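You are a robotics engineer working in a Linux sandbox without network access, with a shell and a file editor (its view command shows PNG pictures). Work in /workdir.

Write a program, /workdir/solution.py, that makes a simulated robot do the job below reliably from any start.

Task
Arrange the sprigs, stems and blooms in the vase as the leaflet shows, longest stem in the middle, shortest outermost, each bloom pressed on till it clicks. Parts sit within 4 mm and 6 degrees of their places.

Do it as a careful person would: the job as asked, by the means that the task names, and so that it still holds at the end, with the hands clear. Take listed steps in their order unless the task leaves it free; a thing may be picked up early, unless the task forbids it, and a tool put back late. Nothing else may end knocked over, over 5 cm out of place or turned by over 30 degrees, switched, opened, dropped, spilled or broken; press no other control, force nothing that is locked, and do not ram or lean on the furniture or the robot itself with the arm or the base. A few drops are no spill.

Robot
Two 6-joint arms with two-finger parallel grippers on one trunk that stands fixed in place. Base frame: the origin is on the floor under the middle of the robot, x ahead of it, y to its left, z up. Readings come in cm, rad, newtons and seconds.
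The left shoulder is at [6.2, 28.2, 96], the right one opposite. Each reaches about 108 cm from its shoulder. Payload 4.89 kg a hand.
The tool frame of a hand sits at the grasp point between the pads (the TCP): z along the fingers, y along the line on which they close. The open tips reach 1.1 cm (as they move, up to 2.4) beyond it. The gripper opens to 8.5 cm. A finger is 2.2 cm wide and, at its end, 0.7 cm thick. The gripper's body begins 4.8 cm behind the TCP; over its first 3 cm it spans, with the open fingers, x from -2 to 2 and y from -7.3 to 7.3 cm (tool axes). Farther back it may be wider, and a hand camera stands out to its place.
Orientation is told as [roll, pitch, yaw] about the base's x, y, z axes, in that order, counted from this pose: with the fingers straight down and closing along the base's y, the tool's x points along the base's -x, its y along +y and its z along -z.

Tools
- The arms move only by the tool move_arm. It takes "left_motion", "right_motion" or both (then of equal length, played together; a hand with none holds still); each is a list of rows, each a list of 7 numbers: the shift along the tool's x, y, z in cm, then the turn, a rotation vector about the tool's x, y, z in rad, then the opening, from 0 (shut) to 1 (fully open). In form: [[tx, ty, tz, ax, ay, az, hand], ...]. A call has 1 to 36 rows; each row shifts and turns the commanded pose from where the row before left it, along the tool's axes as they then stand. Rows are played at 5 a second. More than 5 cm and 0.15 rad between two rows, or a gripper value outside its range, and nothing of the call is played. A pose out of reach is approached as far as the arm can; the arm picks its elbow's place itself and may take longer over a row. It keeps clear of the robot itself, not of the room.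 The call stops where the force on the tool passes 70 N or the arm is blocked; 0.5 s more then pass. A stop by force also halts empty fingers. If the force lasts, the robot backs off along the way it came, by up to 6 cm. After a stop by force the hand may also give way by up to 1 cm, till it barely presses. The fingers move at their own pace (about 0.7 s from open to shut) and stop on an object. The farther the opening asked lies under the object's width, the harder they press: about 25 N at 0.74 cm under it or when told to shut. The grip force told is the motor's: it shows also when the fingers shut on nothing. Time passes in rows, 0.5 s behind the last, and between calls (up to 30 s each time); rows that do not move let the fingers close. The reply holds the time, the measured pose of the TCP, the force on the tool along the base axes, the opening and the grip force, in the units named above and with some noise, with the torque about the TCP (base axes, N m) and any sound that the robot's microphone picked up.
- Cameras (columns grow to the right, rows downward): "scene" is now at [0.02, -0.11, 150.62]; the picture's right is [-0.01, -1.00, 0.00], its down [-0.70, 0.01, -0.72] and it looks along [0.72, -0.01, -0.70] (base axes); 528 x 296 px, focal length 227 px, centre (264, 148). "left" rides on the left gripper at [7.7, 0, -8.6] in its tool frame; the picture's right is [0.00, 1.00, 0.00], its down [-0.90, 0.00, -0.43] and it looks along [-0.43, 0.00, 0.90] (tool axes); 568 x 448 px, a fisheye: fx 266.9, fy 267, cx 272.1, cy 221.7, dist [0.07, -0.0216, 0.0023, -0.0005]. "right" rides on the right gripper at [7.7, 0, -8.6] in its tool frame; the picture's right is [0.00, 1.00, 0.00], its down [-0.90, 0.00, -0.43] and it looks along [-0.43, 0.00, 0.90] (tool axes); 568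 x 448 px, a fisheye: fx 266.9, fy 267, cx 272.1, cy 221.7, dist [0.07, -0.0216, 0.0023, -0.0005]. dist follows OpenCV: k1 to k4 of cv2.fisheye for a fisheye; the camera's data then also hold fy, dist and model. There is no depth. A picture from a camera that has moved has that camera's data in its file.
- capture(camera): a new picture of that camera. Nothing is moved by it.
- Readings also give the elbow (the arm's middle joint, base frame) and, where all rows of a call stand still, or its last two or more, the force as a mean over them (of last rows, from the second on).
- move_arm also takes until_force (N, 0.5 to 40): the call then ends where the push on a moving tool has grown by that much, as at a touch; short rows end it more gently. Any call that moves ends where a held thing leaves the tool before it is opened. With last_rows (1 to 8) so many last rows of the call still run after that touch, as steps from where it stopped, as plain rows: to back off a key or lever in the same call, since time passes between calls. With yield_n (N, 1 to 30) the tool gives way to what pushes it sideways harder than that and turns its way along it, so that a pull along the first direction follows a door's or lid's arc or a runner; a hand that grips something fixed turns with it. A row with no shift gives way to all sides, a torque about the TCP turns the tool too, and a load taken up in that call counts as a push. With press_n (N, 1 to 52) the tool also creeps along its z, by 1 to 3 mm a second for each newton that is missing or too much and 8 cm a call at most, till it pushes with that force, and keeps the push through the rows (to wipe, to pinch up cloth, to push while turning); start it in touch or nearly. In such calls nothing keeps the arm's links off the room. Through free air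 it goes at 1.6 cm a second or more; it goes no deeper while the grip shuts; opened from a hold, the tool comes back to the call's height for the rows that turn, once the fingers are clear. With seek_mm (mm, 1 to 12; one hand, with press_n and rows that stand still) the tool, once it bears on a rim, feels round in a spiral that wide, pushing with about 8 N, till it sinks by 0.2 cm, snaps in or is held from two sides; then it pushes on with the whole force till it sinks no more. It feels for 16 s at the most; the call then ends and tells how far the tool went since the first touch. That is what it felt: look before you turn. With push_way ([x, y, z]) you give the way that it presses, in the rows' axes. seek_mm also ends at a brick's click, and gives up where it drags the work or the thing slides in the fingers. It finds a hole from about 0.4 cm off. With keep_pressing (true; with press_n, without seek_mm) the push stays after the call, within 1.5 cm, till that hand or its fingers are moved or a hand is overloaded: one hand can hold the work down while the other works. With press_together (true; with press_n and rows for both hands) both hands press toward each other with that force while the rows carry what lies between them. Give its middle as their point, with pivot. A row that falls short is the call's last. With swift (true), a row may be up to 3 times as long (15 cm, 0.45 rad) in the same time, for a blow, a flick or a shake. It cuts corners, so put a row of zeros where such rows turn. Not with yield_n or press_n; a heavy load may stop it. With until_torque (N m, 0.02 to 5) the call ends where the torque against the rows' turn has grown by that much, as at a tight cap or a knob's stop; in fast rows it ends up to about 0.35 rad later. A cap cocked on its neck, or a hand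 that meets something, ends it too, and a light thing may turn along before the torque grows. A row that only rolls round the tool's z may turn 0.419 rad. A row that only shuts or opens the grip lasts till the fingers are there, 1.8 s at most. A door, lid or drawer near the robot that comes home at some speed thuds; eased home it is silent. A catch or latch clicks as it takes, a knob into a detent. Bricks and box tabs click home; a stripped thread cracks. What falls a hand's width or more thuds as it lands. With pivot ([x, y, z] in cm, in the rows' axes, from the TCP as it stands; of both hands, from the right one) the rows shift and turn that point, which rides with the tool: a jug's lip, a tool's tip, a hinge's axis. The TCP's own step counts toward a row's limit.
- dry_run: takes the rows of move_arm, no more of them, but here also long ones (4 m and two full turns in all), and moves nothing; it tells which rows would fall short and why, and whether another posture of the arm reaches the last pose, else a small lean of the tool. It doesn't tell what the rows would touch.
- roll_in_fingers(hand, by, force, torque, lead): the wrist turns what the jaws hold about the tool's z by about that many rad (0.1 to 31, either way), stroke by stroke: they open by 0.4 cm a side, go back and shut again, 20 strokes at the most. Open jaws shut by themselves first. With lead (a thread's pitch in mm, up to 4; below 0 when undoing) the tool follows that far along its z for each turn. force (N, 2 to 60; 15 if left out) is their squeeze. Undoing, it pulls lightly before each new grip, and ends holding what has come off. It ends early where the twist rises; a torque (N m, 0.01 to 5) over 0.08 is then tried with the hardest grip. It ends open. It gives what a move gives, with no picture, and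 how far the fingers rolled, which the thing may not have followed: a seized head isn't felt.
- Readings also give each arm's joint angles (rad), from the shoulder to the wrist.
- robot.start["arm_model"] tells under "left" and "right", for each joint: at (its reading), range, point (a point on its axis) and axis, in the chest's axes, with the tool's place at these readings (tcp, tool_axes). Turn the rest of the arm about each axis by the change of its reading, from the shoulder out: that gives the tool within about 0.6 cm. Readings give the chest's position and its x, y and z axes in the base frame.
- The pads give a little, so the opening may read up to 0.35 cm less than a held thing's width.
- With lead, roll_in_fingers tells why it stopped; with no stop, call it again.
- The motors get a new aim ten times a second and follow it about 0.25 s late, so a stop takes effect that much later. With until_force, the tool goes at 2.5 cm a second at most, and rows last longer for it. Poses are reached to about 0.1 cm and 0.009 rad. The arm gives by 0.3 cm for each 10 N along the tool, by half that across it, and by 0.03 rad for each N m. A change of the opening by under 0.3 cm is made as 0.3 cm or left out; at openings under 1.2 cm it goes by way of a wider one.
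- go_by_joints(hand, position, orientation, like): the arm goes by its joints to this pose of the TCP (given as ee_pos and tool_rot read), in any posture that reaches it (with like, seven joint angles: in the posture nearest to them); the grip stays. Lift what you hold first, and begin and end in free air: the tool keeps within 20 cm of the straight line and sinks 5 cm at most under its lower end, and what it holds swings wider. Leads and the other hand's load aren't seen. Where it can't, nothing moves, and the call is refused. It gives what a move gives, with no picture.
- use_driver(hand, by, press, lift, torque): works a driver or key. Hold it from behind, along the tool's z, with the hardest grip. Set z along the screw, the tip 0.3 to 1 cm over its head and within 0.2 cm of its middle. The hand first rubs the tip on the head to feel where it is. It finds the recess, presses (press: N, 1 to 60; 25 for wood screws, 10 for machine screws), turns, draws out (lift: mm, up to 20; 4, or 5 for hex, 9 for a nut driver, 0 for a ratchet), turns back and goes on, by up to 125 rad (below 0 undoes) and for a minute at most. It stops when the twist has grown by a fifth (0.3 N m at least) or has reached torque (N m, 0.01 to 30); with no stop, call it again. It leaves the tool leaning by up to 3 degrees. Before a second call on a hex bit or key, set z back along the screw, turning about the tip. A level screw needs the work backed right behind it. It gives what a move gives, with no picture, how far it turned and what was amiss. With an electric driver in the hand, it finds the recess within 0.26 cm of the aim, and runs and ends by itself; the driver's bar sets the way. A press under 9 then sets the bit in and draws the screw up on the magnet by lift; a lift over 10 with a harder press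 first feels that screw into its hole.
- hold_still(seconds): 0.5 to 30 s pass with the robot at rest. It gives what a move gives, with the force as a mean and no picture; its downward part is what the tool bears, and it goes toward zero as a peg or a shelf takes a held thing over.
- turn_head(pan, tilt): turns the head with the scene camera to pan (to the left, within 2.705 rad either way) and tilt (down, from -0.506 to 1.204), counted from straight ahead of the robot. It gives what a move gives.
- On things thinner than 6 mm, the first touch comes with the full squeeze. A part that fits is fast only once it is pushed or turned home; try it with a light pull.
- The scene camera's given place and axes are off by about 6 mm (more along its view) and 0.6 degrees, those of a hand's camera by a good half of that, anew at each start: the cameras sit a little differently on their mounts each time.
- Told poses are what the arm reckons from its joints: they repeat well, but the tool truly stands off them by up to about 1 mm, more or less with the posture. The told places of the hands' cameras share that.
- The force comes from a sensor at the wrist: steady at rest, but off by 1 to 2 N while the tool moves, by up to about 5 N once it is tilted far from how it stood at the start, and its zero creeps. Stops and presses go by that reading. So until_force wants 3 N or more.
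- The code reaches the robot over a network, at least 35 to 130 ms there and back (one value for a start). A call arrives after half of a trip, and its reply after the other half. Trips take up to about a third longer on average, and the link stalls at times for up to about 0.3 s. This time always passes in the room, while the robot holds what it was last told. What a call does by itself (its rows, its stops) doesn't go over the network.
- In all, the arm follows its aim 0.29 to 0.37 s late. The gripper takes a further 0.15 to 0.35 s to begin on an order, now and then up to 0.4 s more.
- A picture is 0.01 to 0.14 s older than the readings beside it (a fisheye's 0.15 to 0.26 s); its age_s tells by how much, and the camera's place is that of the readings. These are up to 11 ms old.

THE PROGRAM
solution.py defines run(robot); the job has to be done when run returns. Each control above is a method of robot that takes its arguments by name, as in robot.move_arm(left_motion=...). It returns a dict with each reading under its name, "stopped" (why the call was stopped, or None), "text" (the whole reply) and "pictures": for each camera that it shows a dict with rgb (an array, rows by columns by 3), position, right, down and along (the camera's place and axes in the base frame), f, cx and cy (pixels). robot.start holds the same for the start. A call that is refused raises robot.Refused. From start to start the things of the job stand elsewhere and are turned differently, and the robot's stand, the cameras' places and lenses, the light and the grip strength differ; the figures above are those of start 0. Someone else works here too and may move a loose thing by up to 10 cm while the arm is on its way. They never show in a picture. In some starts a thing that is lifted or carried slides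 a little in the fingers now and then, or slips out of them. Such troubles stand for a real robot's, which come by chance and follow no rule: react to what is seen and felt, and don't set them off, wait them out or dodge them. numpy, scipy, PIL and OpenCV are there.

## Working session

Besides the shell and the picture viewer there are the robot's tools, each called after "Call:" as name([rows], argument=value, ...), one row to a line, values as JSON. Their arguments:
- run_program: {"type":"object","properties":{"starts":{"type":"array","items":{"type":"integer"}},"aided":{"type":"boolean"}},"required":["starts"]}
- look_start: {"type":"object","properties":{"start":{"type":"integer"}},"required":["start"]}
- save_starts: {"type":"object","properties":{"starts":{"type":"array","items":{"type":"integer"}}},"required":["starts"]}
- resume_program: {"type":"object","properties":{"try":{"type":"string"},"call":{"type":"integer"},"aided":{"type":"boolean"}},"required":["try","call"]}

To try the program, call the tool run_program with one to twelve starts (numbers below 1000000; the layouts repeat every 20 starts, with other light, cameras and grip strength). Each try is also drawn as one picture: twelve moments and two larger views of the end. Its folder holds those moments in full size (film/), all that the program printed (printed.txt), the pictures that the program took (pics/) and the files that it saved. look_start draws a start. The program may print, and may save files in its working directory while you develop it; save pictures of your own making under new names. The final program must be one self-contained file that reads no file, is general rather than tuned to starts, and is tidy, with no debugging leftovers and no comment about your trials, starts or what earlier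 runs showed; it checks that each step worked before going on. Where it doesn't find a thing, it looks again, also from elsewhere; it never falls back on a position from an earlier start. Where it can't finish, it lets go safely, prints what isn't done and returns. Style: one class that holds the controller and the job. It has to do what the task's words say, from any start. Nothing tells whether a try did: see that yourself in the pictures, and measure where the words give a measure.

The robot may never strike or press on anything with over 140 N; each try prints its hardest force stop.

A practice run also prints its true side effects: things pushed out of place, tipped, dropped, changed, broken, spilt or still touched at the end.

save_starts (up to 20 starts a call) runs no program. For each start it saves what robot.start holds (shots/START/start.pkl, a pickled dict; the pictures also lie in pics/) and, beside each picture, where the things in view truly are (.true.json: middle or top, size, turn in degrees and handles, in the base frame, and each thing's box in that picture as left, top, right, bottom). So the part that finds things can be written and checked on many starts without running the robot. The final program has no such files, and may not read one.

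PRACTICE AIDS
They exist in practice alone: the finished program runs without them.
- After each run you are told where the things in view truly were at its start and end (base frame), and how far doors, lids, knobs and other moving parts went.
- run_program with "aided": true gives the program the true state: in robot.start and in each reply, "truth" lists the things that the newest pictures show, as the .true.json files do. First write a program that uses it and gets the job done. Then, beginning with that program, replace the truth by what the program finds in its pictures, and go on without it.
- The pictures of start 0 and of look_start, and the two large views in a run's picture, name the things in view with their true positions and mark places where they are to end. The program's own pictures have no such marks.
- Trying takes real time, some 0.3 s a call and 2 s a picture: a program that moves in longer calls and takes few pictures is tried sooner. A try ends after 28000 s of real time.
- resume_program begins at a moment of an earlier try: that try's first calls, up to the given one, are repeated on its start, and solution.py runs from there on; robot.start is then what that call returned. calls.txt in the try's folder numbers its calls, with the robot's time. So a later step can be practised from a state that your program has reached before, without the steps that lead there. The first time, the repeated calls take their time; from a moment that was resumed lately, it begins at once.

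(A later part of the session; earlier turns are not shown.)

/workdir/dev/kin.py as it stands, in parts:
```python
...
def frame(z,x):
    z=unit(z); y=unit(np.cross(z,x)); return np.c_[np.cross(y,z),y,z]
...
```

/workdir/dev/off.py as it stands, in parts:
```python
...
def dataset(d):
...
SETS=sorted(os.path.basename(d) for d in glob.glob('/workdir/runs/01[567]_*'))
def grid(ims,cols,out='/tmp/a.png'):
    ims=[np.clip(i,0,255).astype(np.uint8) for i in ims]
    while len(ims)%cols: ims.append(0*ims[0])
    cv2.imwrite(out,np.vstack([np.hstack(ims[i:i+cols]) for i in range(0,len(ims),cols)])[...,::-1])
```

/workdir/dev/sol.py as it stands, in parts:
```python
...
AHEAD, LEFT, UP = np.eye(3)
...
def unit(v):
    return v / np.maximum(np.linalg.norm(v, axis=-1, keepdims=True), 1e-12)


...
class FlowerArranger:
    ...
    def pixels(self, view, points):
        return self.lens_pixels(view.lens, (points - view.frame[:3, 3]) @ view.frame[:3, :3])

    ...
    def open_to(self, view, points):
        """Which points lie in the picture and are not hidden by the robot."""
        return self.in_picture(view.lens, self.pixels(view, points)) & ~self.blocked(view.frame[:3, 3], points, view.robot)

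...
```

View /tmp/a.png

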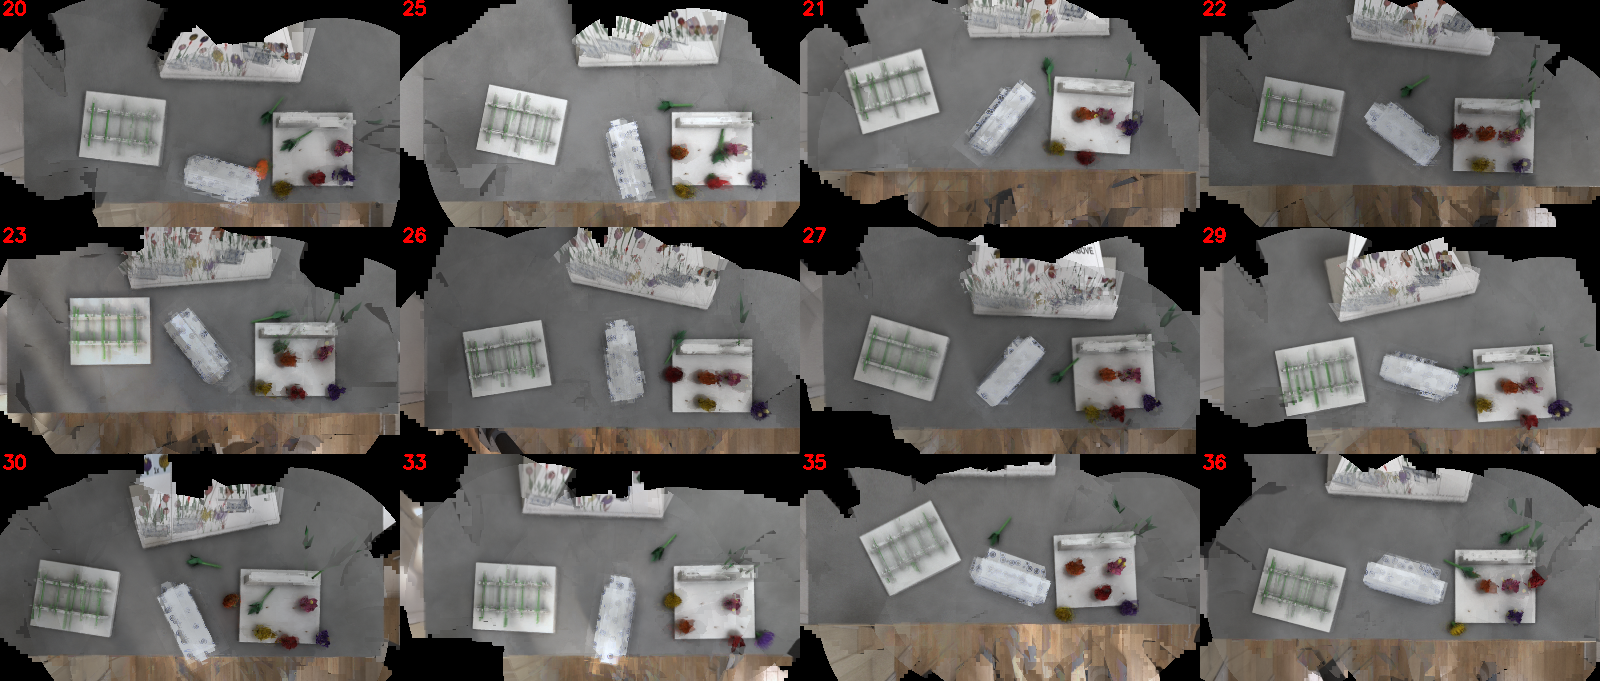

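```bash
cd /workdir; cat > /tmp/d.py <<'EOF'
import sys; sys.path.insert(0,'/workdir/dev')
from off import *
S={}
for d in SETS:
    job,g=dataset(d); vs=g['calib']+g['survey']
    row=[]
    for name in ['red','orange','yellow','pink','purple','floor']:
        px=[]
        for v in vs:
            hsv=cv2.cvtColor(v.rgb/255,cv2.COLOR_RGB2HSV)
            if name=='floor':
                x,y=np.meshgrid(np.arange(40,55,.5),np.arange(-30,30,.5)); P=np.stack([x,y,0*x+74],-1)
            else:
                t=[t for t in job.truth if t['name'].startswith(name)][0]; c=np.array(t['centre'])+.6*UP
                if np.linalg.norm(c-v.frame[:3,3])>40: continue
                s=unit(c-v.frame[:3,3]); a=unit(np.cross(s,AHEAD)); b=np.cross(s,a); x,y=np.meshgrid(*[np.arange(-1.4,1.4,.1)]*2); P=c+x[...,None]*a+y[...,None]*b
            ok=job.open_to(v,P.reshape(-1,3))
            if name!='floor' and not ok.all(): continue
            at=job.pixels(v,P.reshape(-1,3))[ok].astype(int); px.append(hsv[at[:,1],at[:,0]])
        px=np.vstack(px); px=px[px[:,1]>.2]; h=(px[:,0]+100)%360-100
        S.setdefault(name,[]).append(np.c_[h,px[:,1:]])
        row.append(f"{name[:3]} h{np.percentile(h,[10,50,90]).round().astype(int)} s{(100*np.percentile(px[:,1],[10,50,95])).round().astype(int)} v{int(255*np.median(px[:,2]))}")
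    print(d[-2:],' | '.join(row))
im=np.zeros((500,1000,3),np.uint8)
col=dict(red=(255,0,0),orange=(255,128,0),yellow=(255,255,0),pink=(255,120,200),purple=(150,60,255),floor=(120,120,120))
for n in ['floor','red','orange','yellow','pink','purple']:
    p=np.vstack(S[n]); p=p[np.random.rand(len(p))<15000/len(p)]; im[(499-p[:,1]*499).astype(int),np.clip((p[:,0]+100)*5,0,999).astype(int)]=col[n]
grid([im],1)
EOF
python3 /tmp/d.py 2>&1 | grep -v -i warn
```

```text
20 red h[-3  0  3] s[59 76 94] v41 | ora h[ 15  18 115] s[38 76 85] v148 | yel h[35 41 46] s[ 62  86 100] v53 | pin h[-26 -20  46] s[41 53 74] v69 | pur h[-98 -94  52] s[42 57 75] v47 | flo h[26 28 30] s[24 34 39] v125
25 red h[-2 -1 21] s[44 75 85] v125 | ora h[13 18 23] s[ 51  81 100] v91 | yel h[36 45 50] s[ 60  82 100] v108 | pin h[-22 -18  43] s[42 52 71] v93 | pur h[-96 -92  53] s[39 55 73] v53 | flo h[27 30 33] s[23 35 42] v115
21 red h[-2 -1  4] s[ 53  77 100] v78 | ora h[15 18 22] s[60 84 98] v75 | yel h[36 41 47] s[ 63  86 100] v67 | pin h[-24 -20  45] s[43 54 77] v75 | pur h[-97 -93  53] s[44 59 78] v51 | flo h[26 29 31] s[25 34 42] v99
22 red h[-3  0  5] s[ 63  83 100] v32 | ora h[13 18 22] s[ 62  87 100] v50 | yel h[34 40 46] s[ 63  89 100] v49 | pin h[-23 -16  44] s[41 58 86] v61 | pur h[-96 -90  54] s[45 62 87] v32 | flo h[26 31 35] s[23 35 46] v66
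23 red h[-3  0  4] s[ 61  82 100] v32 | ora h[15 19 24] s[ 56  87 100] v64 | yel h[36 42 46] s[ 65  90 100] v61 | pin h[-24 -18  44] s[43 55 81] v64 | pur h[-97 -94  53] s[46 61 76] v42 | flo h[26 29 33] s[22 32 44] v101
26 red h[-4  0  3] s[ 63  80 100] v36 | ora h[14 17 22] s[ 60  84 100] v62 | yel h[34 40 45] s[ 64  86 100] v52 | pin h[-24 -18  44] s[42 56 79] v64 | pur h[-96 -90  53] s[43 57 87] v37 | flo h[24 28 31] s[25 34 47] v113
27 red h[-4  0  4] s[ 58  77 100] v29 | ora h[13 17 22] s[ 58  83 100] v57 | yel h[34 40 47] s[ 63  85 100] v53 | pin h[-23 -17  45] s[45 60 85] v46 | pur h[-97 -92  53] s[42 58 86] v39 | flo h[25 29 32] s[24 34 40] v100
29 red h[-2  1  4] s[ 60  77 100] v40 | ora h[15 18 22] s[ 57  83 100] v67 | yel h[36 41 46] s[ 63  86 100] v65 | pin h[-22 -16  45] s[43 55 84] v64 | pur h[-95 -91  51] s[40 55 72] v49 | flo h[25 28 31] s[25 34 40] v120
30 red h[-2  1  4] s[ 57  79 100] v36 | ora h[11 17 21] s[ 56  82 100] v77 | yel h[35 41 46] s[ 62  89 100] v62 | pin h[-24 -19  46] s[44 56 85] v62 | pur h[-96 -93  52] s[42 58 80] v43 | flo h[26 29 31] s[23 32 42] v105
33 red h[-2  0  2] s[56 73 87] v48 | ora h[15 18 22] s[57 84 96] v71 | yel h[36 41 46] s[ 62  88 100] v79 | pin h[-23 -18  47] s[42 53 73] v79 | pur h[-97 -95 116] s[32 56 62] v97 | flo h[27 29 32] s[23 34 40] v122
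35 red h[-2  0  4] s[ 60  79 100] v41 | ora h[15 19 23] s[ 54  85 100] v68 | yel h[36 46 50] s[ 63  85 100] v95 | pin h[-23 -18  43] s[42 55 78] v79 | pur h[-95 -89  52] s[43 59 76] v43 | flo h[24 28 31] s[23 33 40] v126
36 red h[-4 -2  0] s[59 77 97] v52 | ora h[14 18 22] s[57 83 98] v70 | yel h[37 47 50] s[ 55  83 100] v108 | pin h[-26 -22  44] s[43 53 73] v85 | pur h[-97 -94  53] s[43 59 83] v45 | flo h[25 28 31] s[24 33 40] v121
37 red h[-4 -1  3] s[63 79 96] v42 | ora h[14 18 22] s[58 83 97] v76 | yel h[35 41 46] s[ 62  86 100] v63 | pin h[-25 -21  43] s[41 54 71] v96 | pur h[-96 -91  52] s[43 58 73] v50 | flo h[24 27 30] s[22 30 41] v126
39 red h[-2  0  3] s[56 76 95] v42 | ora h[14 18 22] s[ 53  82 100] v66 | yel h[35 41 47] s[ 61  85 100] v63 | pin h[-23 -18  45] s[42 54 77] v67 | pur h[-95 -90  52] s[41 54 69] v49 | flo h[26 29 31] s[23 35 41] v102
```

View /tmp/a.png

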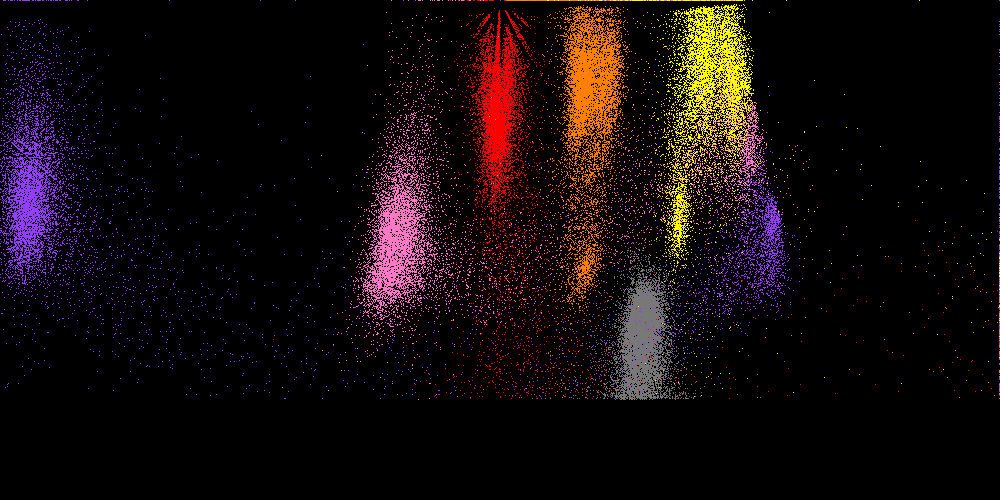

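```bash
cd /workdir; ls -la . src dev runs; wc -l src/*; cat dev/build.sh; cat src/00_head.py src/10_init.py
```

```text
.:
total 92
drwxr-xr-x  9 agent agent  4096 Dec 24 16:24 .
drwxr-xr-x 22 root  root   4096 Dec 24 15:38 ..
drwxr-xr-x  2 agent agent  4096 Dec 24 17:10 __pycache__
drwxr-xr-x  2 agent agent  4096 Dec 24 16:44 dev
drwxr-xr-x  2 agent agent  4096 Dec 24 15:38 pics
drwxr-xr-x 31 agent agent  4096 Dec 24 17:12 runs
drwxr-xr-x 22 agent agent  4096 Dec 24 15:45 shots
-rw-r--r--  1 agent agent 53774 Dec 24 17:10 solution.py
drwxr-xr-x  2 agent agent  4096 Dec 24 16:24 src
drwxr-xr-x  3 agent agent  4096 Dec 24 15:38 start0

dev:
total 7088
drwxr-xr-x 2 agent agent    4096 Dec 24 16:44 .
drwxr-xr-x 9 agent agent    4096 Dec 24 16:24 ..
-rw-r--r-- 1 agent agent     848 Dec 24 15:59 a1.py
-rw-r--r-- 1 agent agent    2156 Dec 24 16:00 a2.py
-rw-r--r-- 1 agent agent    1534 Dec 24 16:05 a3.py
-rw-r--r-- 1 agent agent    3552 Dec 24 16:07 base.py
-rwxr-xr-x 1 agent agent     199 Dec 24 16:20 build.sh
-rw-r--r-- 1 agent agent     579 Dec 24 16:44 cm.py
-rw-r--r-- 1 agent agent    1997 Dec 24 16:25 dbg.py
-rw-r--r-- 1 agent agent     793 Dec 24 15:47 e1.py
-rw-r--r-- 1 agent agent    1697 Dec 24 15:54 e2.py
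-rw-r--r-- 1 agent agent    2549 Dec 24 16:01 e3.py
-rw-r--r-- 1 agent agent    2043 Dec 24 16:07 e4.py
-rw-r--r-- 1 agent agent    2655 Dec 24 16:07 kin.py
-rw-r--r-- 1 agent agent     569 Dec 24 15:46 lst.py
-rw-r--r-- 1 agent agent 1762848 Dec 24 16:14 m.png
-rw-r--r-- 1 agent agent  942265 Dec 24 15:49 m2.png
-rw-r--r-- 1 agent agent    1756 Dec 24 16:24 mock.py
-rw-r--r-- 1 agent agent     682 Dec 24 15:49 mont.py
-rw-r--r-- 1 agent agent     649 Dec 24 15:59 mp.py
-rw-r--r-- 1 agent agent    1898 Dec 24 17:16 off.py
-rw-r--r-- 1 agent agent    4541 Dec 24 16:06 per.py
-rw-r--r-- 1 agent agent 4395507 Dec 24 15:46 sheet.png
-rw-r--r-- 1 agent agent   44199 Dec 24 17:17 sol.py
-rw-r--r-- 1 agent agent    2044 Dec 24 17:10 t1.py
-rw-r--r-- 1 agent agent    5534 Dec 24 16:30 t_phys.py

runs:
total 124
drwxr-xr-x 31 agent agent 4096 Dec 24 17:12 .
drwxr-xr-x  9 agent agent 4096 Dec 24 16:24 ..
drwxr-xr-x  3 agent agent 4096 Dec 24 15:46 002_start1
drwxr-xr-x  4 agent agent 4096 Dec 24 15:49 003_start0
drwxr-xr-x  4 agent agent 4096 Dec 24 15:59 004_start12
drwxr-xr-x  4 agent agent 4096 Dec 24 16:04 005_start0
drwxr-xr-x  4 agent agent 4096 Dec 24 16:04 005_start12
drwxr-xr-x  4 agent agent 4096 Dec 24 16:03 005_start6
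drwxr-xr-x  4 agent agent 4096 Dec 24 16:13 006_start0
drwxr-xr-x  4 agent agent 4096 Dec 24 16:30 007_start0
drwxr-xr-x  4 agent agent 4096 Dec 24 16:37 008_start0
drwxr-xr-x  4 agent agent 4096 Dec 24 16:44 009_start0
drwxr-xr-x  4 agent agent 4096 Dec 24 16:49 010_start0
drwxr-xr-x  4 agent agent 4096 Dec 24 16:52 011_start0
drwxr-xr-x  4 agent agent 4096 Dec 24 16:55 012_start0
drwxr-xr-x  4 agent agent 4096 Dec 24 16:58 013_start0
drwxr-xr-x  4 agent agent 4096 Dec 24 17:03 014_start0
drwxr-xr-x  4 agent agent 4096 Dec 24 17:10 015_start20
drwxr-xr-x  4 agent agent 4096 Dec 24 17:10 015_start25
drwxr-xr-x  4 agent agent 4096 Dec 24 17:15 016_start21
drwxr-xr-x  4 agent agent 4096 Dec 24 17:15 016_start22
drwxr-xr-x  4 agent agent 4096 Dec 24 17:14 016_start23
drwxr-xr-x  4 agent agent 4096 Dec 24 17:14 016_start26
drwxr-xr-x  4 agent agent 4096 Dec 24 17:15 016_start27
drwxr-xr-x  4 agent agent 4096 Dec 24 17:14 016_start29
drwxr-xr-x  4 agent agent 4096 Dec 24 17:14 016_start30
drwxr-xr-x  4 agent agent 4096 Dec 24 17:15 016_start33
drwxr-xr-x  4 agent agent 4096 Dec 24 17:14 016_start35
drwxr-xr-x  4 agent agent 4096 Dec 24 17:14 016_start36
drwxr-xr-x  4 agent agent 4096 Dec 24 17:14 016_start37
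drwxr-xr-x  4 agent agent 4096 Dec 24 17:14 016_start39

src:
total 64
drwxr-xr-x 2 agent agent  4096 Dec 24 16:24 .
drwxr-xr-x 9 agent agent  4096 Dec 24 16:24 ..
-rw-r--r-- 1 agent agent  2937 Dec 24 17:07 00_head.py
-rw-r--r-- 1 agent agent  1845 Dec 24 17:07 10_init.py
-rw-r--r-- 1 agent agent 14639 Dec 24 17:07 20_arms.py
-rw-r--r-- 1 agent agent  6869 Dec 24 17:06 30_cam.py
-rw-r--r-- 1 agent agent  6098 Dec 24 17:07 40_vase.py
-rw-r--r-- 1 agent agent  5707 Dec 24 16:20 50_rod.py
-rw-r--r-- 1 agent agent  6104 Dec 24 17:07 70_plan.py
   89 src/00_head.py
   40 src/10_init.py
  272 src/20_arms.py
  117 src/30_cam.py
  105 src/40_vase.py
   99 src/50_rod.py
  103 src/70_plan.py
  825 total
#!/bin/bash
# build.sh [extra files]: src + extras -> solution.py ; src alone -> dev/sol.py
cd /workdir; cat src/*.py > dev/sol.py; cat src/*.py "$@" > solution.py; python3 -m py_compile solution.py
"""Arranges sprigs, stems and blooms in the vase as the leaflet shows.

Lengths are in cm and angles in rad. A pose is a 4 x 4 matrix in the base frame.
A part is a line: its foot, and the axis that points up once it stands in the vase.
"""
from types import SimpleNamespace

import cv2
import numpy as np
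from scipy import ndimage
from scipy.optimize import least_squares
from scipy.spatial.transform import Rotation

HANDS = ("left", "right")
OTHER = {"left": "right", "right": "left"}
AHEAD, LEFT, UP = np.eye(3)

# The arm (right one; the left is its mirror image) and the gripper.
SHOULDER = np.array([6.0, -42.0, 96.0])
UPPER_ARM, FOREARM, WRIST_SIDE, WRIST_AHEAD, TOOL = 42.5, 39.2, 13.4, 10.0, 24.2
JOINT_LOW = np.array([-1.2, -1.0, 0.22, -0.9, 0.4, -3.0])
JOINT_HIGH = np.array([1.4, 1.85, 2.6, 4.5, 2.74, 3.0])
PARKED = np.array([-0.1, -0.1, 1.75, 1.85, 1.57, -0.1])
FULL_GAP = 8.5
MARGIN = 1.8
ROW_SHIFT, ROW_TURN = 4.7, 0.143
JAW_PLAY, APPROACH, LIFT, HOVER = 1.4, 5.5, 5.0, 1.2

# The kit.
USUAL_TABLE, TALLEST = 75.0, 12.0
VASE_HALF = np.array([10.0, 3.8, 3.25])
HOLES = np.array([[x, 1.8, 0] for x in (-8, -4, 0, 4, 8)] + [[x, -2.2, 0] for x in (-6, 0, 6)])
ROD_RADIUS = 0.25
STALK = 6.4


def unit(v):
    return v / np.maximum(np.linalg.norm(v, axis=-1, keepdims=True), 1e-12)


def pose(rotation=np.eye(3), position=np.zeros(3)):
    rotation, position = np.asarray(rotation), np.asarray(position)
    result = np.zeros(np.broadcast_shapes(rotation.shape[:-2], position.shape[:-1]) + (4, 4))
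    result[..., :3, :3], result[..., :3, 3], result[..., 3, 3] = rotation, position, 1
    return result


def carry(frame, points):
    """Points given in a frame (or in each of several), seen from outside it."""
    moved = np.atleast_2d(points) @ np.swapaxes(frame[..., :3, :3], -1, -2) + frame[..., None, :3, 3]
    return moved[..., 0, :] if np.ndim(points) == 1 else moved


def shifted(frame, by):
    return pose(frame[..., :3, :3], frame[..., :3, 3] + by)


def turn(vector):
    return Rotation.from_rotvec(vector).as_matrix()


def swing(start, end):
    """The least rotation that takes one direction into another."""
    normal = np.cross(start, end)
    return turn(unit(normal) * np.arctan2(np.linalg.norm(normal), start @ end))


def angle(a, b):
    return np.arccos(np.clip(np.sum(a * b, axis=-1), -1, 1))


def line_frame(foot, axis):
    """A pose with its origin at the foot and its z along the axis."""
    side = unit(np.cross(UP if abs(axis[2]) < 0.9 else AHEAD, axis))
    return pose(np.c_[side, np.cross(axis, side), axis], foot)


def combinations(*values):
    return [grid.ravel() for grid in np.meshgrid(*values, indexing="ij")]


def distances(a, b):
    squares = (a * a).sum(-1)[..., :, None] + (b * b).sum(-1)[..., None, :] - 2 * a @ np.swapaxes(b, -1, -2)
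    return np.sqrt(np.maximum(squares, 0))


class FlowerArranger:
    """The controller of both arms, their cameras, and the job."""

    def __init__(self, robot):
        self.robot = robot
        self.state = robot.start
        self.random = np.random.default_rng(0)
        self.opening = {hand: min(self.gap(hand) / FULL_GAP, 1.0) for hand in HANDS}
        self.held = dict.fromkeys(HANDS)
        self.lens = {hand: robot.start["pictures"][hand] for hand in HANDS}
        self.mount = {hand: np.linalg.inv(self.tool(hand)) @ self.told_frame(self.lens[hand]) for hand in HANDS}
        self.lens_fix = {hand: np.eye(4) for hand in HANDS}
        self.table = USUAL_TABLE
        self.unexplored = TALLEST
        self.far_limit = 94.0
        self.vase = None
        self.boards = {}
        self.parts = []

    # ---------------------------------------------------------------- the things' shapes

    @staticmethod
    def part_balls(part, frame):
        """Balls that cover a part."""
        if part.kind == "bloom":
            around = np.arange(10) * np.pi / 5
            balls = [(1.45 * np.cos(a), 1.45 * np.sin(a), 2.65, 1.02) for a in around]
            balls += [(0, 0, 0.4, 0.45), (0, 0, 1.1, 0.55), (0, 0, 2.5, 1.3)]
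        elif part.kind == "sprig":
            balls = [(0, 0, height, 0.3) for height in np.arange(0.25, STALK, 0.5)]
            balls += [(0, 0, 7.2, 0.9), (0, 0, 8.6, 1.9), (0, 0, 9.8, 1.3)]
        else:
            balls = [(0, 0, height, 0.32) for height in np.linspace(0.25, part.length - 0.25, int(part.length / 0.6))]
        balls = np.array(balls, float)
        return np.c_[carry(frame, balls[:, :3]), balls[:, 3]]

    def boxes(self):
        """The vase and the boards as boxes: their poses and half sizes."""
        boxes = [box for board in self.boards.values() for box in board]
        if self.vase is not None:
            boxes.append((shifted(self.vase, -VASE_HALF[2] * UP), VASE_HALF))
        return boxes
```

```bash
cd /workdir; cat src/20_arms.py
```

```text
    # ---------------------------------------------------------------- the arms' geometry

    @staticmethod
    def forward(hand, joints):
        """For rows of joint angles: the tool's poses, and balls (x, y, z, radius) that cover the links."""
        q = np.atleast_2d(joints).T[..., None]
        out = np.cos(q[0]) * AHEAD + np.sin(q[0]) * LEFT
        side = np.cross(UP, out)

        def leaning(by):
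            return np.sin(by) * out + np.cos(by) * UP

        elbow = SHOULDER + UPPER_ARM * leaning(q[1])
        wrist = elbow + FOREARM * leaning(q[1] + q[2])
        pitch = q[1] + q[2] - q[3]
        link = leaning(pitch + np.pi / 2)
        knee = wrist + WRIST_SIDE * side
        z = np.cos(q[4]) * side - np.sin(q[4]) * leaning(pitch)
        x = -np.cos(q[5]) * link - np.sin(q[5]) * np.cross(z, link)
        tool = pose(np.stack([x, np.cross(z, x), z], -1), knee + WRIST_AHEAD * link + TOOL * z)
        balls = [(elbow + (wrist - elbow) * t, 6.5 - 1.5 * t) for t in np.linspace(0, 1, 9)]
        balls += [(elbow + 13.8 * side, 8.0), (wrist + 6 * side, 4.8), (knee, 5.0),
                  (knee - 3.5 * link, 4.8), (knee + 5 * link, 4.6)]
        links = np.stack([np.c_[centre, np.full(len(centre), radius)] for centre, radius in balls], 1)
        if hand == "left":
            mirror = np.array([1.0, -1.0, 1.0, 1.0])
            return tool * mirror * mirror[:, None], links * mirror
        return tool, links

    @staticmethod
    def inverse(hand, tools):
        """The joint angles for each pose of the tool, NaN where it is out of reach."""
        tools = np.reshape(tools, (-1, 4, 4))
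        if hand == "left":
            mirror = np.array([1.0, -1.0, 1.0, 1.0])
            tools = tools * mirror * mirror[:, None]
        x, z = tools[:, :3, 0], tools[:, :3, 2]
        centre = tools[:, :3, 3] - TOOL * z - SHOULDER
        with np.errstate(invalid="ignore"):
            base = np.arctan2(centre[:, 1], centre[:, 0]) - np.arcsin(WRIST_SIDE / np.hypot(*centre[:, :2].T))
            out = np.c_[np.cos(base), np.sin(base), 0 * base]
            pitch = np.arctan2(-(z * out).sum(1), -z[:, 2])
            link = np.cos(pitch)[:, None] * out - np.sin(pitch)[:, None] * UP
            wrist = centre - WRIST_AHEAD * link
            far, high = (wrist * out).sum(1), wrist[:, 2]
            elbow = np.arccos((far ** 2 + high ** 2 - UPPER_ARM ** 2 - FOREARM ** 2) / (2 * UPPER_ARM * FOREARM))
            lift = np.arctan2(far, high) - np.arctan2(FOREARM * np.sin(elbow), UPPER_ARM + FOREARM * np.cos(elbow))
            roll = np.arctan2((x * np.cross(link, z)).sum(1), -(x * link).sum(1))
            joints = np.c_[base, lift, elbow, lift + elbow - pitch, angle(z, np.cross(UP, out)), roll]
            joints[~np.all((joints > JOINT_LOW) & (joints < JOINT_HIGH), axis=1)] = np.nan
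        return joints

    @staticmethod
    def strain(joints):
        """How far postures are from an easy one."""
        return np.abs(joints - PARKED) @ [0, 0, 0.1, 0.3, 0.3, 0.15]

    @staticmethod
    def tip_reach(gap):
        """How far the finger tips lie beyond the TCP."""
        return np.sqrt(5.72 ** 2 - (gap / 2 - 0.55) ** 2) - 3.32

    def hand_balls(self, gap):
        """Balls in the tool's frame that cover the gripper and, as the last four, its camera."""
        tip, pad = self.tip_reach(gap), gap / 2
        finger = [(0.75, pad + 0.37, tip - 0.35, 0.38), (0.25, pad + 0.37, tip - 0.35, 0.38)]
        finger += [(0.45, pad + 0.68, tip - back, 0.7) for back in (1.3, 2.3, 3.3)]
        finger += [(0.5, pad + 0.9, tip - 4.6, 1.0), (0.5, pad + 2.3, tip - 5.1, 1.05),
                   (0.7, pad / 2 + 4.2, tip / 2 - 6.3, 1.25), (0.7, 5.7, -7.6, 1.35),
                   (0.8, pad / 2 + 1.2, tip / 2 - 5.7, 1.15), (0.0, 2.0, -7.2, 2.4)]
        balls = {(sx * x, sy * y, z, radius) for x, y, z, radius in finger for sx in (-1, 1) for sy in (-1, 1)}
        body = [(0, 0, z, radius) for z, radius in ((-11.2, 4.1), (-15, 4.2), (-19.5, 4.6), (-24.2, 5), (-27.7, 4.8))]
        body += [(-4.3, y, z, 1.8) for y in (-0.9, 0.9) for z in (-9.5, -11.5)] + [(5, 0, -11.8, 1.8)]
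        camera = [(x, y, z, 2.0) for x, z in ((7.4, -10.4), (9.2, -9.5)) for y in (-1, 1)]
        return np.array(sorted(balls) + body + camera)

    def arm_balls(self, hand, joints, gap=None, load=True):
        """For rows of joint angles: all balls of the arm, the hand and, if asked, what it holds."""
        tools, links = self.forward(hand, joints)
        local = self.hand_balls(self.gap(hand) if gap is None else gap)
        if load and self.held[hand]:
            local = np.vstack([self.part_balls(self.held[hand], self.held[hand].in_hand), local])
        radii = np.broadcast_to(local[:, 3:], (len(tools), len(local), 1))
        return np.concatenate([links, np.concatenate([carry(tools, local[:, :3]), radii], -1)], 1)

    # ---------------------------------------------------------------- clearances

    @staticmethod
    def between(balls, others):
        """The least distance between two sets of balls, for each row of sets."""
        if not others.shape[-2]:
            return np.full(len(balls), np.inf)
        balls, others = balls.astype(np.float32), others.astype(np.float32)
        others = np.broadcast_to(others, (len(balls),) + others.shape[-2:])
        least = []
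        for first in range(0, len(balls), 64):
            a, b = balls[first:first + 64], others[first:first + 64]
            origin = a[:, -1:, :3]
            gaps = distances(a[..., :3] - origin, b[..., :3] - origin) - a[..., 3, None] - b[:, None, :, 3]
            least.append(gaps.min((1, 2)))
        return np.concatenate(least) if least else np.zeros(0)

    @staticmethod
    def from_box(balls, frame, half):
        beyond = np.abs(carry(np.linalg.inv(frame), balls[..., :3])) - half
        return np.linalg.norm(np.maximum(beyond, 0), axis=-1) + np.minimum(beyond.max(-1), 0) - balls[..., 3]

    def from_fixtures(self, balls):
        """The distance from the table, the boards, the vase and the unexplored space behind them."""
        height = balls[..., 2] - self.table
        gaps = np.minimum(height - self.unexplored, 0.8 * (self.far_limit + 0.75 * height - balls[..., 0])) - balls[..., 3]
        for frame, half in self.boxes():
            gaps = np.minimum(gaps, self.from_box(balls, frame, half))
        return gaps.min(-1)

    def standing_balls(self, without=()):
        """The balls of all parts whose places are known and that no hand holds."""
        balls = [self.part_balls(part, part.frame) for part in self.parts
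                 if part.frame is not None and not any(part is skipped for skipped in without)]
        return np.vstack(balls + [np.zeros((0, 4))])

    def from_things(self, balls, without=()):
        return np.minimum(self.from_fixtures(balls), self.between(balls, self.standing_balls(without)))

    def room(self, postures):
        """The clearance of both arms (rows of 2 x 6 angles) from the things and from each other."""
        balls = []
        for index, hand in enumerate(HANDS):
            still = not np.ptp(postures[:, index], axis=0).any()
            balls.append(self.arm_balls(hand, postures[:1 if still else None, index]))
        gaps = [np.minimum(self.from_things(arm), (arm[:, -40:, 0] - 20).min(1)) for arm in balls]
        gaps.append(self.between(*sorted(balls, key=len, reverse=True)) - 0.5)
        return np.stack(np.broadcast_arrays(*gaps), 1)

    # ---------------------------------------------------------------- moving

    def tool(self, hand):
        rotation = Rotation.from_euler("xyz", self.state[hand + "_tool_rot"]).as_matrix()
        return pose(rotation * [-1, 1, -1], self.state[hand + "_ee_pos"])

    def joints(self, hand):
        return np.delete(self.state[hand + "_joint angles"], 2)

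    def gap(self, hand):
        return self.state[hand + "_finger_gap"]

    def rows(self, hand, tools):
        """Rows that lead from the present pose through the given ones."""
        path = np.concatenate([[self.tool(hand)], tools])
        steps = np.linalg.inv(path[:-1]) @ path[1:]
        turns = Rotation.from_matrix(steps[:, :3, :3]).as_rotvec()
        return np.c_[steps[:, :3, 3], turns, np.full(len(steps), self.opening[hand])].tolist()

    def play(self, motions, rest=0, **options):
        """Plays rows for one or both hands. Tells whether they ran without a stop."""
        motions = {hand: rows + [[0.0] * 6 + [self.opening[hand]]] * rest for hand, rows in motions.items()}
        for first in range(0, max(map(len, motions.values())), 36):
            self.state = self.robot.move_arm(
                **{hand + "_motion": rows[first:first + 36] for hand, rows in motions.items()}, **options)
            if self.state["stopped"]:
                return False
        return True

    def straight(self, hand, goal, step=ROW_SHIFT):
        """Evenly spaced poses on the straight way from the tool to a goal."""
        start = self.tool(hand)
        shift = goal[:3, 3] - start[:3, 3]
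        twist = Rotation.from_matrix(goal[:3, :3] @ start[:3, :3].T).as_rotvec()
        count = int(max(np.linalg.norm(shift) / step, np.linalg.norm(twist) / ROW_TURN)) + 1
        share = np.arange(1, count + 1)[:, None] / count
        return pose(turn(share * twist) @ start[:3, :3], start[:3, 3] + share * shift)

    def slide(self, hand, goal, step=ROW_SHIFT, rest=0, **options):
        return self.play({hand: self.rows(hand, self.straight(hand, goal, step))}, rest, **options)

    def set_gap(self, hand, gap):
        self.opening[hand] = float(np.clip(gap / FULL_GAP, 0, 1))
        self.play({hand: []}, rest=1)

    def spaced(self, start, end, fineness=1):
        """Postures on the line between two, as far apart as a row may go."""
        share = np.linspace(0, 1, 25)
        line = start + share[:, None, None] * (end - start)
        cost = np.abs(np.diff(line, axis=0)).max((1, 2)) / 0.2
        for index, hand in enumerate(HANDS):
            tools = self.forward(hand, line[:, index])[0]
            steps = np.linalg.inv(tools[:-1]) @ tools[1:]
            cost = np.maximum(cost, np.linalg.norm(steps[:, :3, 3], axis=1) / ROW_SHIFT)
            cost = np.maximum(cost, Rotation.from_matrix(steps[:, :3, :3]).magnitude() / ROW_TURN)
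        total = np.r_[0, np.cumsum(cost + 1e-9)]
        marks = np.linspace(0, total[-1], int(total[-1] * fineness) + 2)[1:]
        return start + np.interp(marks, total, share)[:, None, None] * (end - start)

    def route(self, start, goal):
        """Corner postures of a free way for both arms, or None. An arm that is at its goal stays there."""
        ends = np.array([start, goal])
        end_room = self.room(ends)
        moving = np.abs(goal - start).max(1) > 1e-6

        def free_part(a, b):
            line = self.spaced(a, b, 3)
            away = np.abs(line[:, None] - ends).max(3)
            away = np.concatenate([away, away.max(2, keepdims=True)], 2)
            needed = np.minimum(MARGIN, (end_room - 0.15 + 4 * away).min(1))
            fine = np.all(self.room(line) >= needed, axis=1)
            return line if fine.all() else line[:fine.argmin()]

        def free(a, b):
            line = free_part(a, b)
            return len(line) > 0 and np.allclose(line[-1], b)

        if free(start, goal):
            return [goal]
        trees = [[[end]] + [[end, step] for step in self.retreats(end, moving) if free(end, step)] for end in ends]
        joined = sorted(((a, b) for a in trees[0] for b in trees[1]),
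                        key=lambda pair: np.abs(np.diff(pair[0] + pair[1][::-1], axis=0)).max((1, 2)).sum())
        way = next((a + b[::-1] for a, b in joined if free(a[-1], b[-1])), None)
        for attempt in range(400):
            if way:
                break
            mix = self.random.dirichlet([0.6, 0.6, 0.6], 2)
            aim = mix[:, :1] * start + mix[:, 1:2] * goal + mix[:, 2:] * PARKED + self.random.normal(0, 0.25, (2, 6))
            aim = np.where(moving[:, None], np.clip(aim, JOINT_LOW + 0.1, JOINT_HIGH - 0.1), start)
            grown = {}
            for side in (attempt % 2, 1 - attempt % 2):
                branch = min(trees[side], key=lambda way: np.abs(way[-1] - aim).sum())
                line = free_part(branch[-1], aim)
                if len(line) < 2:
                    break
                grown[side] = branch + [line[-1]]
                trees[side].append(grown[side])
                if len(grown) == 2 and np.allclose(line[-1], aim):
                    way = grown[0] + grown[1][-2::-1]
                aim = line[-1]
        if not way:
            return None
        corners, at = [], 0
        while at < len(way) - 1:
            at = next(later for later in range(len(way) - 1, at, -1) if later == at + 1 or free(way[at], way[later]))
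            corners.append(way[at])
        return corners

    def retreats(self, posture, moving):
        """Postures with the moving hands drawn back or raised."""
        options = []
        for back, rise in ((0, 7), (6, 0), (5, 9), (12, 3), (9, 17), (20, 10)):
            option = posture.copy()
            for index in np.flatnonzero(moving):
                tool = self.backed(self.forward(HANDS[index], posture[index])[0][0], back)
                tries = self.inverse(HANDS[index], shifted(tool, rise * UP - np.outer((0, 3, 6, 10), AHEAD)))
                option[index] = next((joints for joints in tries if np.isfinite(joints[0])), option[index])
            if np.any(option != posture):
                options.append(option)
        return options

    def travel(self, goals, rest=1):
        """Brings one or both hands to joint angles by a free way. Tells whether they got there."""
        start = np.array([self.joints(hand) for hand in HANDS])
        goal = np.array([goals.get(hand, start[index]) for index, hand in enumerate(HANDS)])
        corners = self.route(start, goal)
        if corners is None:
            return False
        legs = [self.spaced(a, b) for a, b in zip([start] + corners, corners)]
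        line = np.concatenate([np.concatenate([leg, leg[-1:]]) for leg in legs])[:-1]
        tools = {hand: self.forward(hand, line[:, index])[0] for index, hand in enumerate(HANDS) if hand in goals}
        if not self.play({hand: self.rows(hand, way) for hand, way in tools.items()}, rest):
            return False
        return all(np.linalg.norm(self.tool(hand)[:3, 3] - way[-1, :3, 3]) < 1 for hand, way in tools.items())


    def park(self, hand):
        return np.abs(self.joints(hand) - PARKED).max() < 0.45 or self.travel({hand: PARKED})
```

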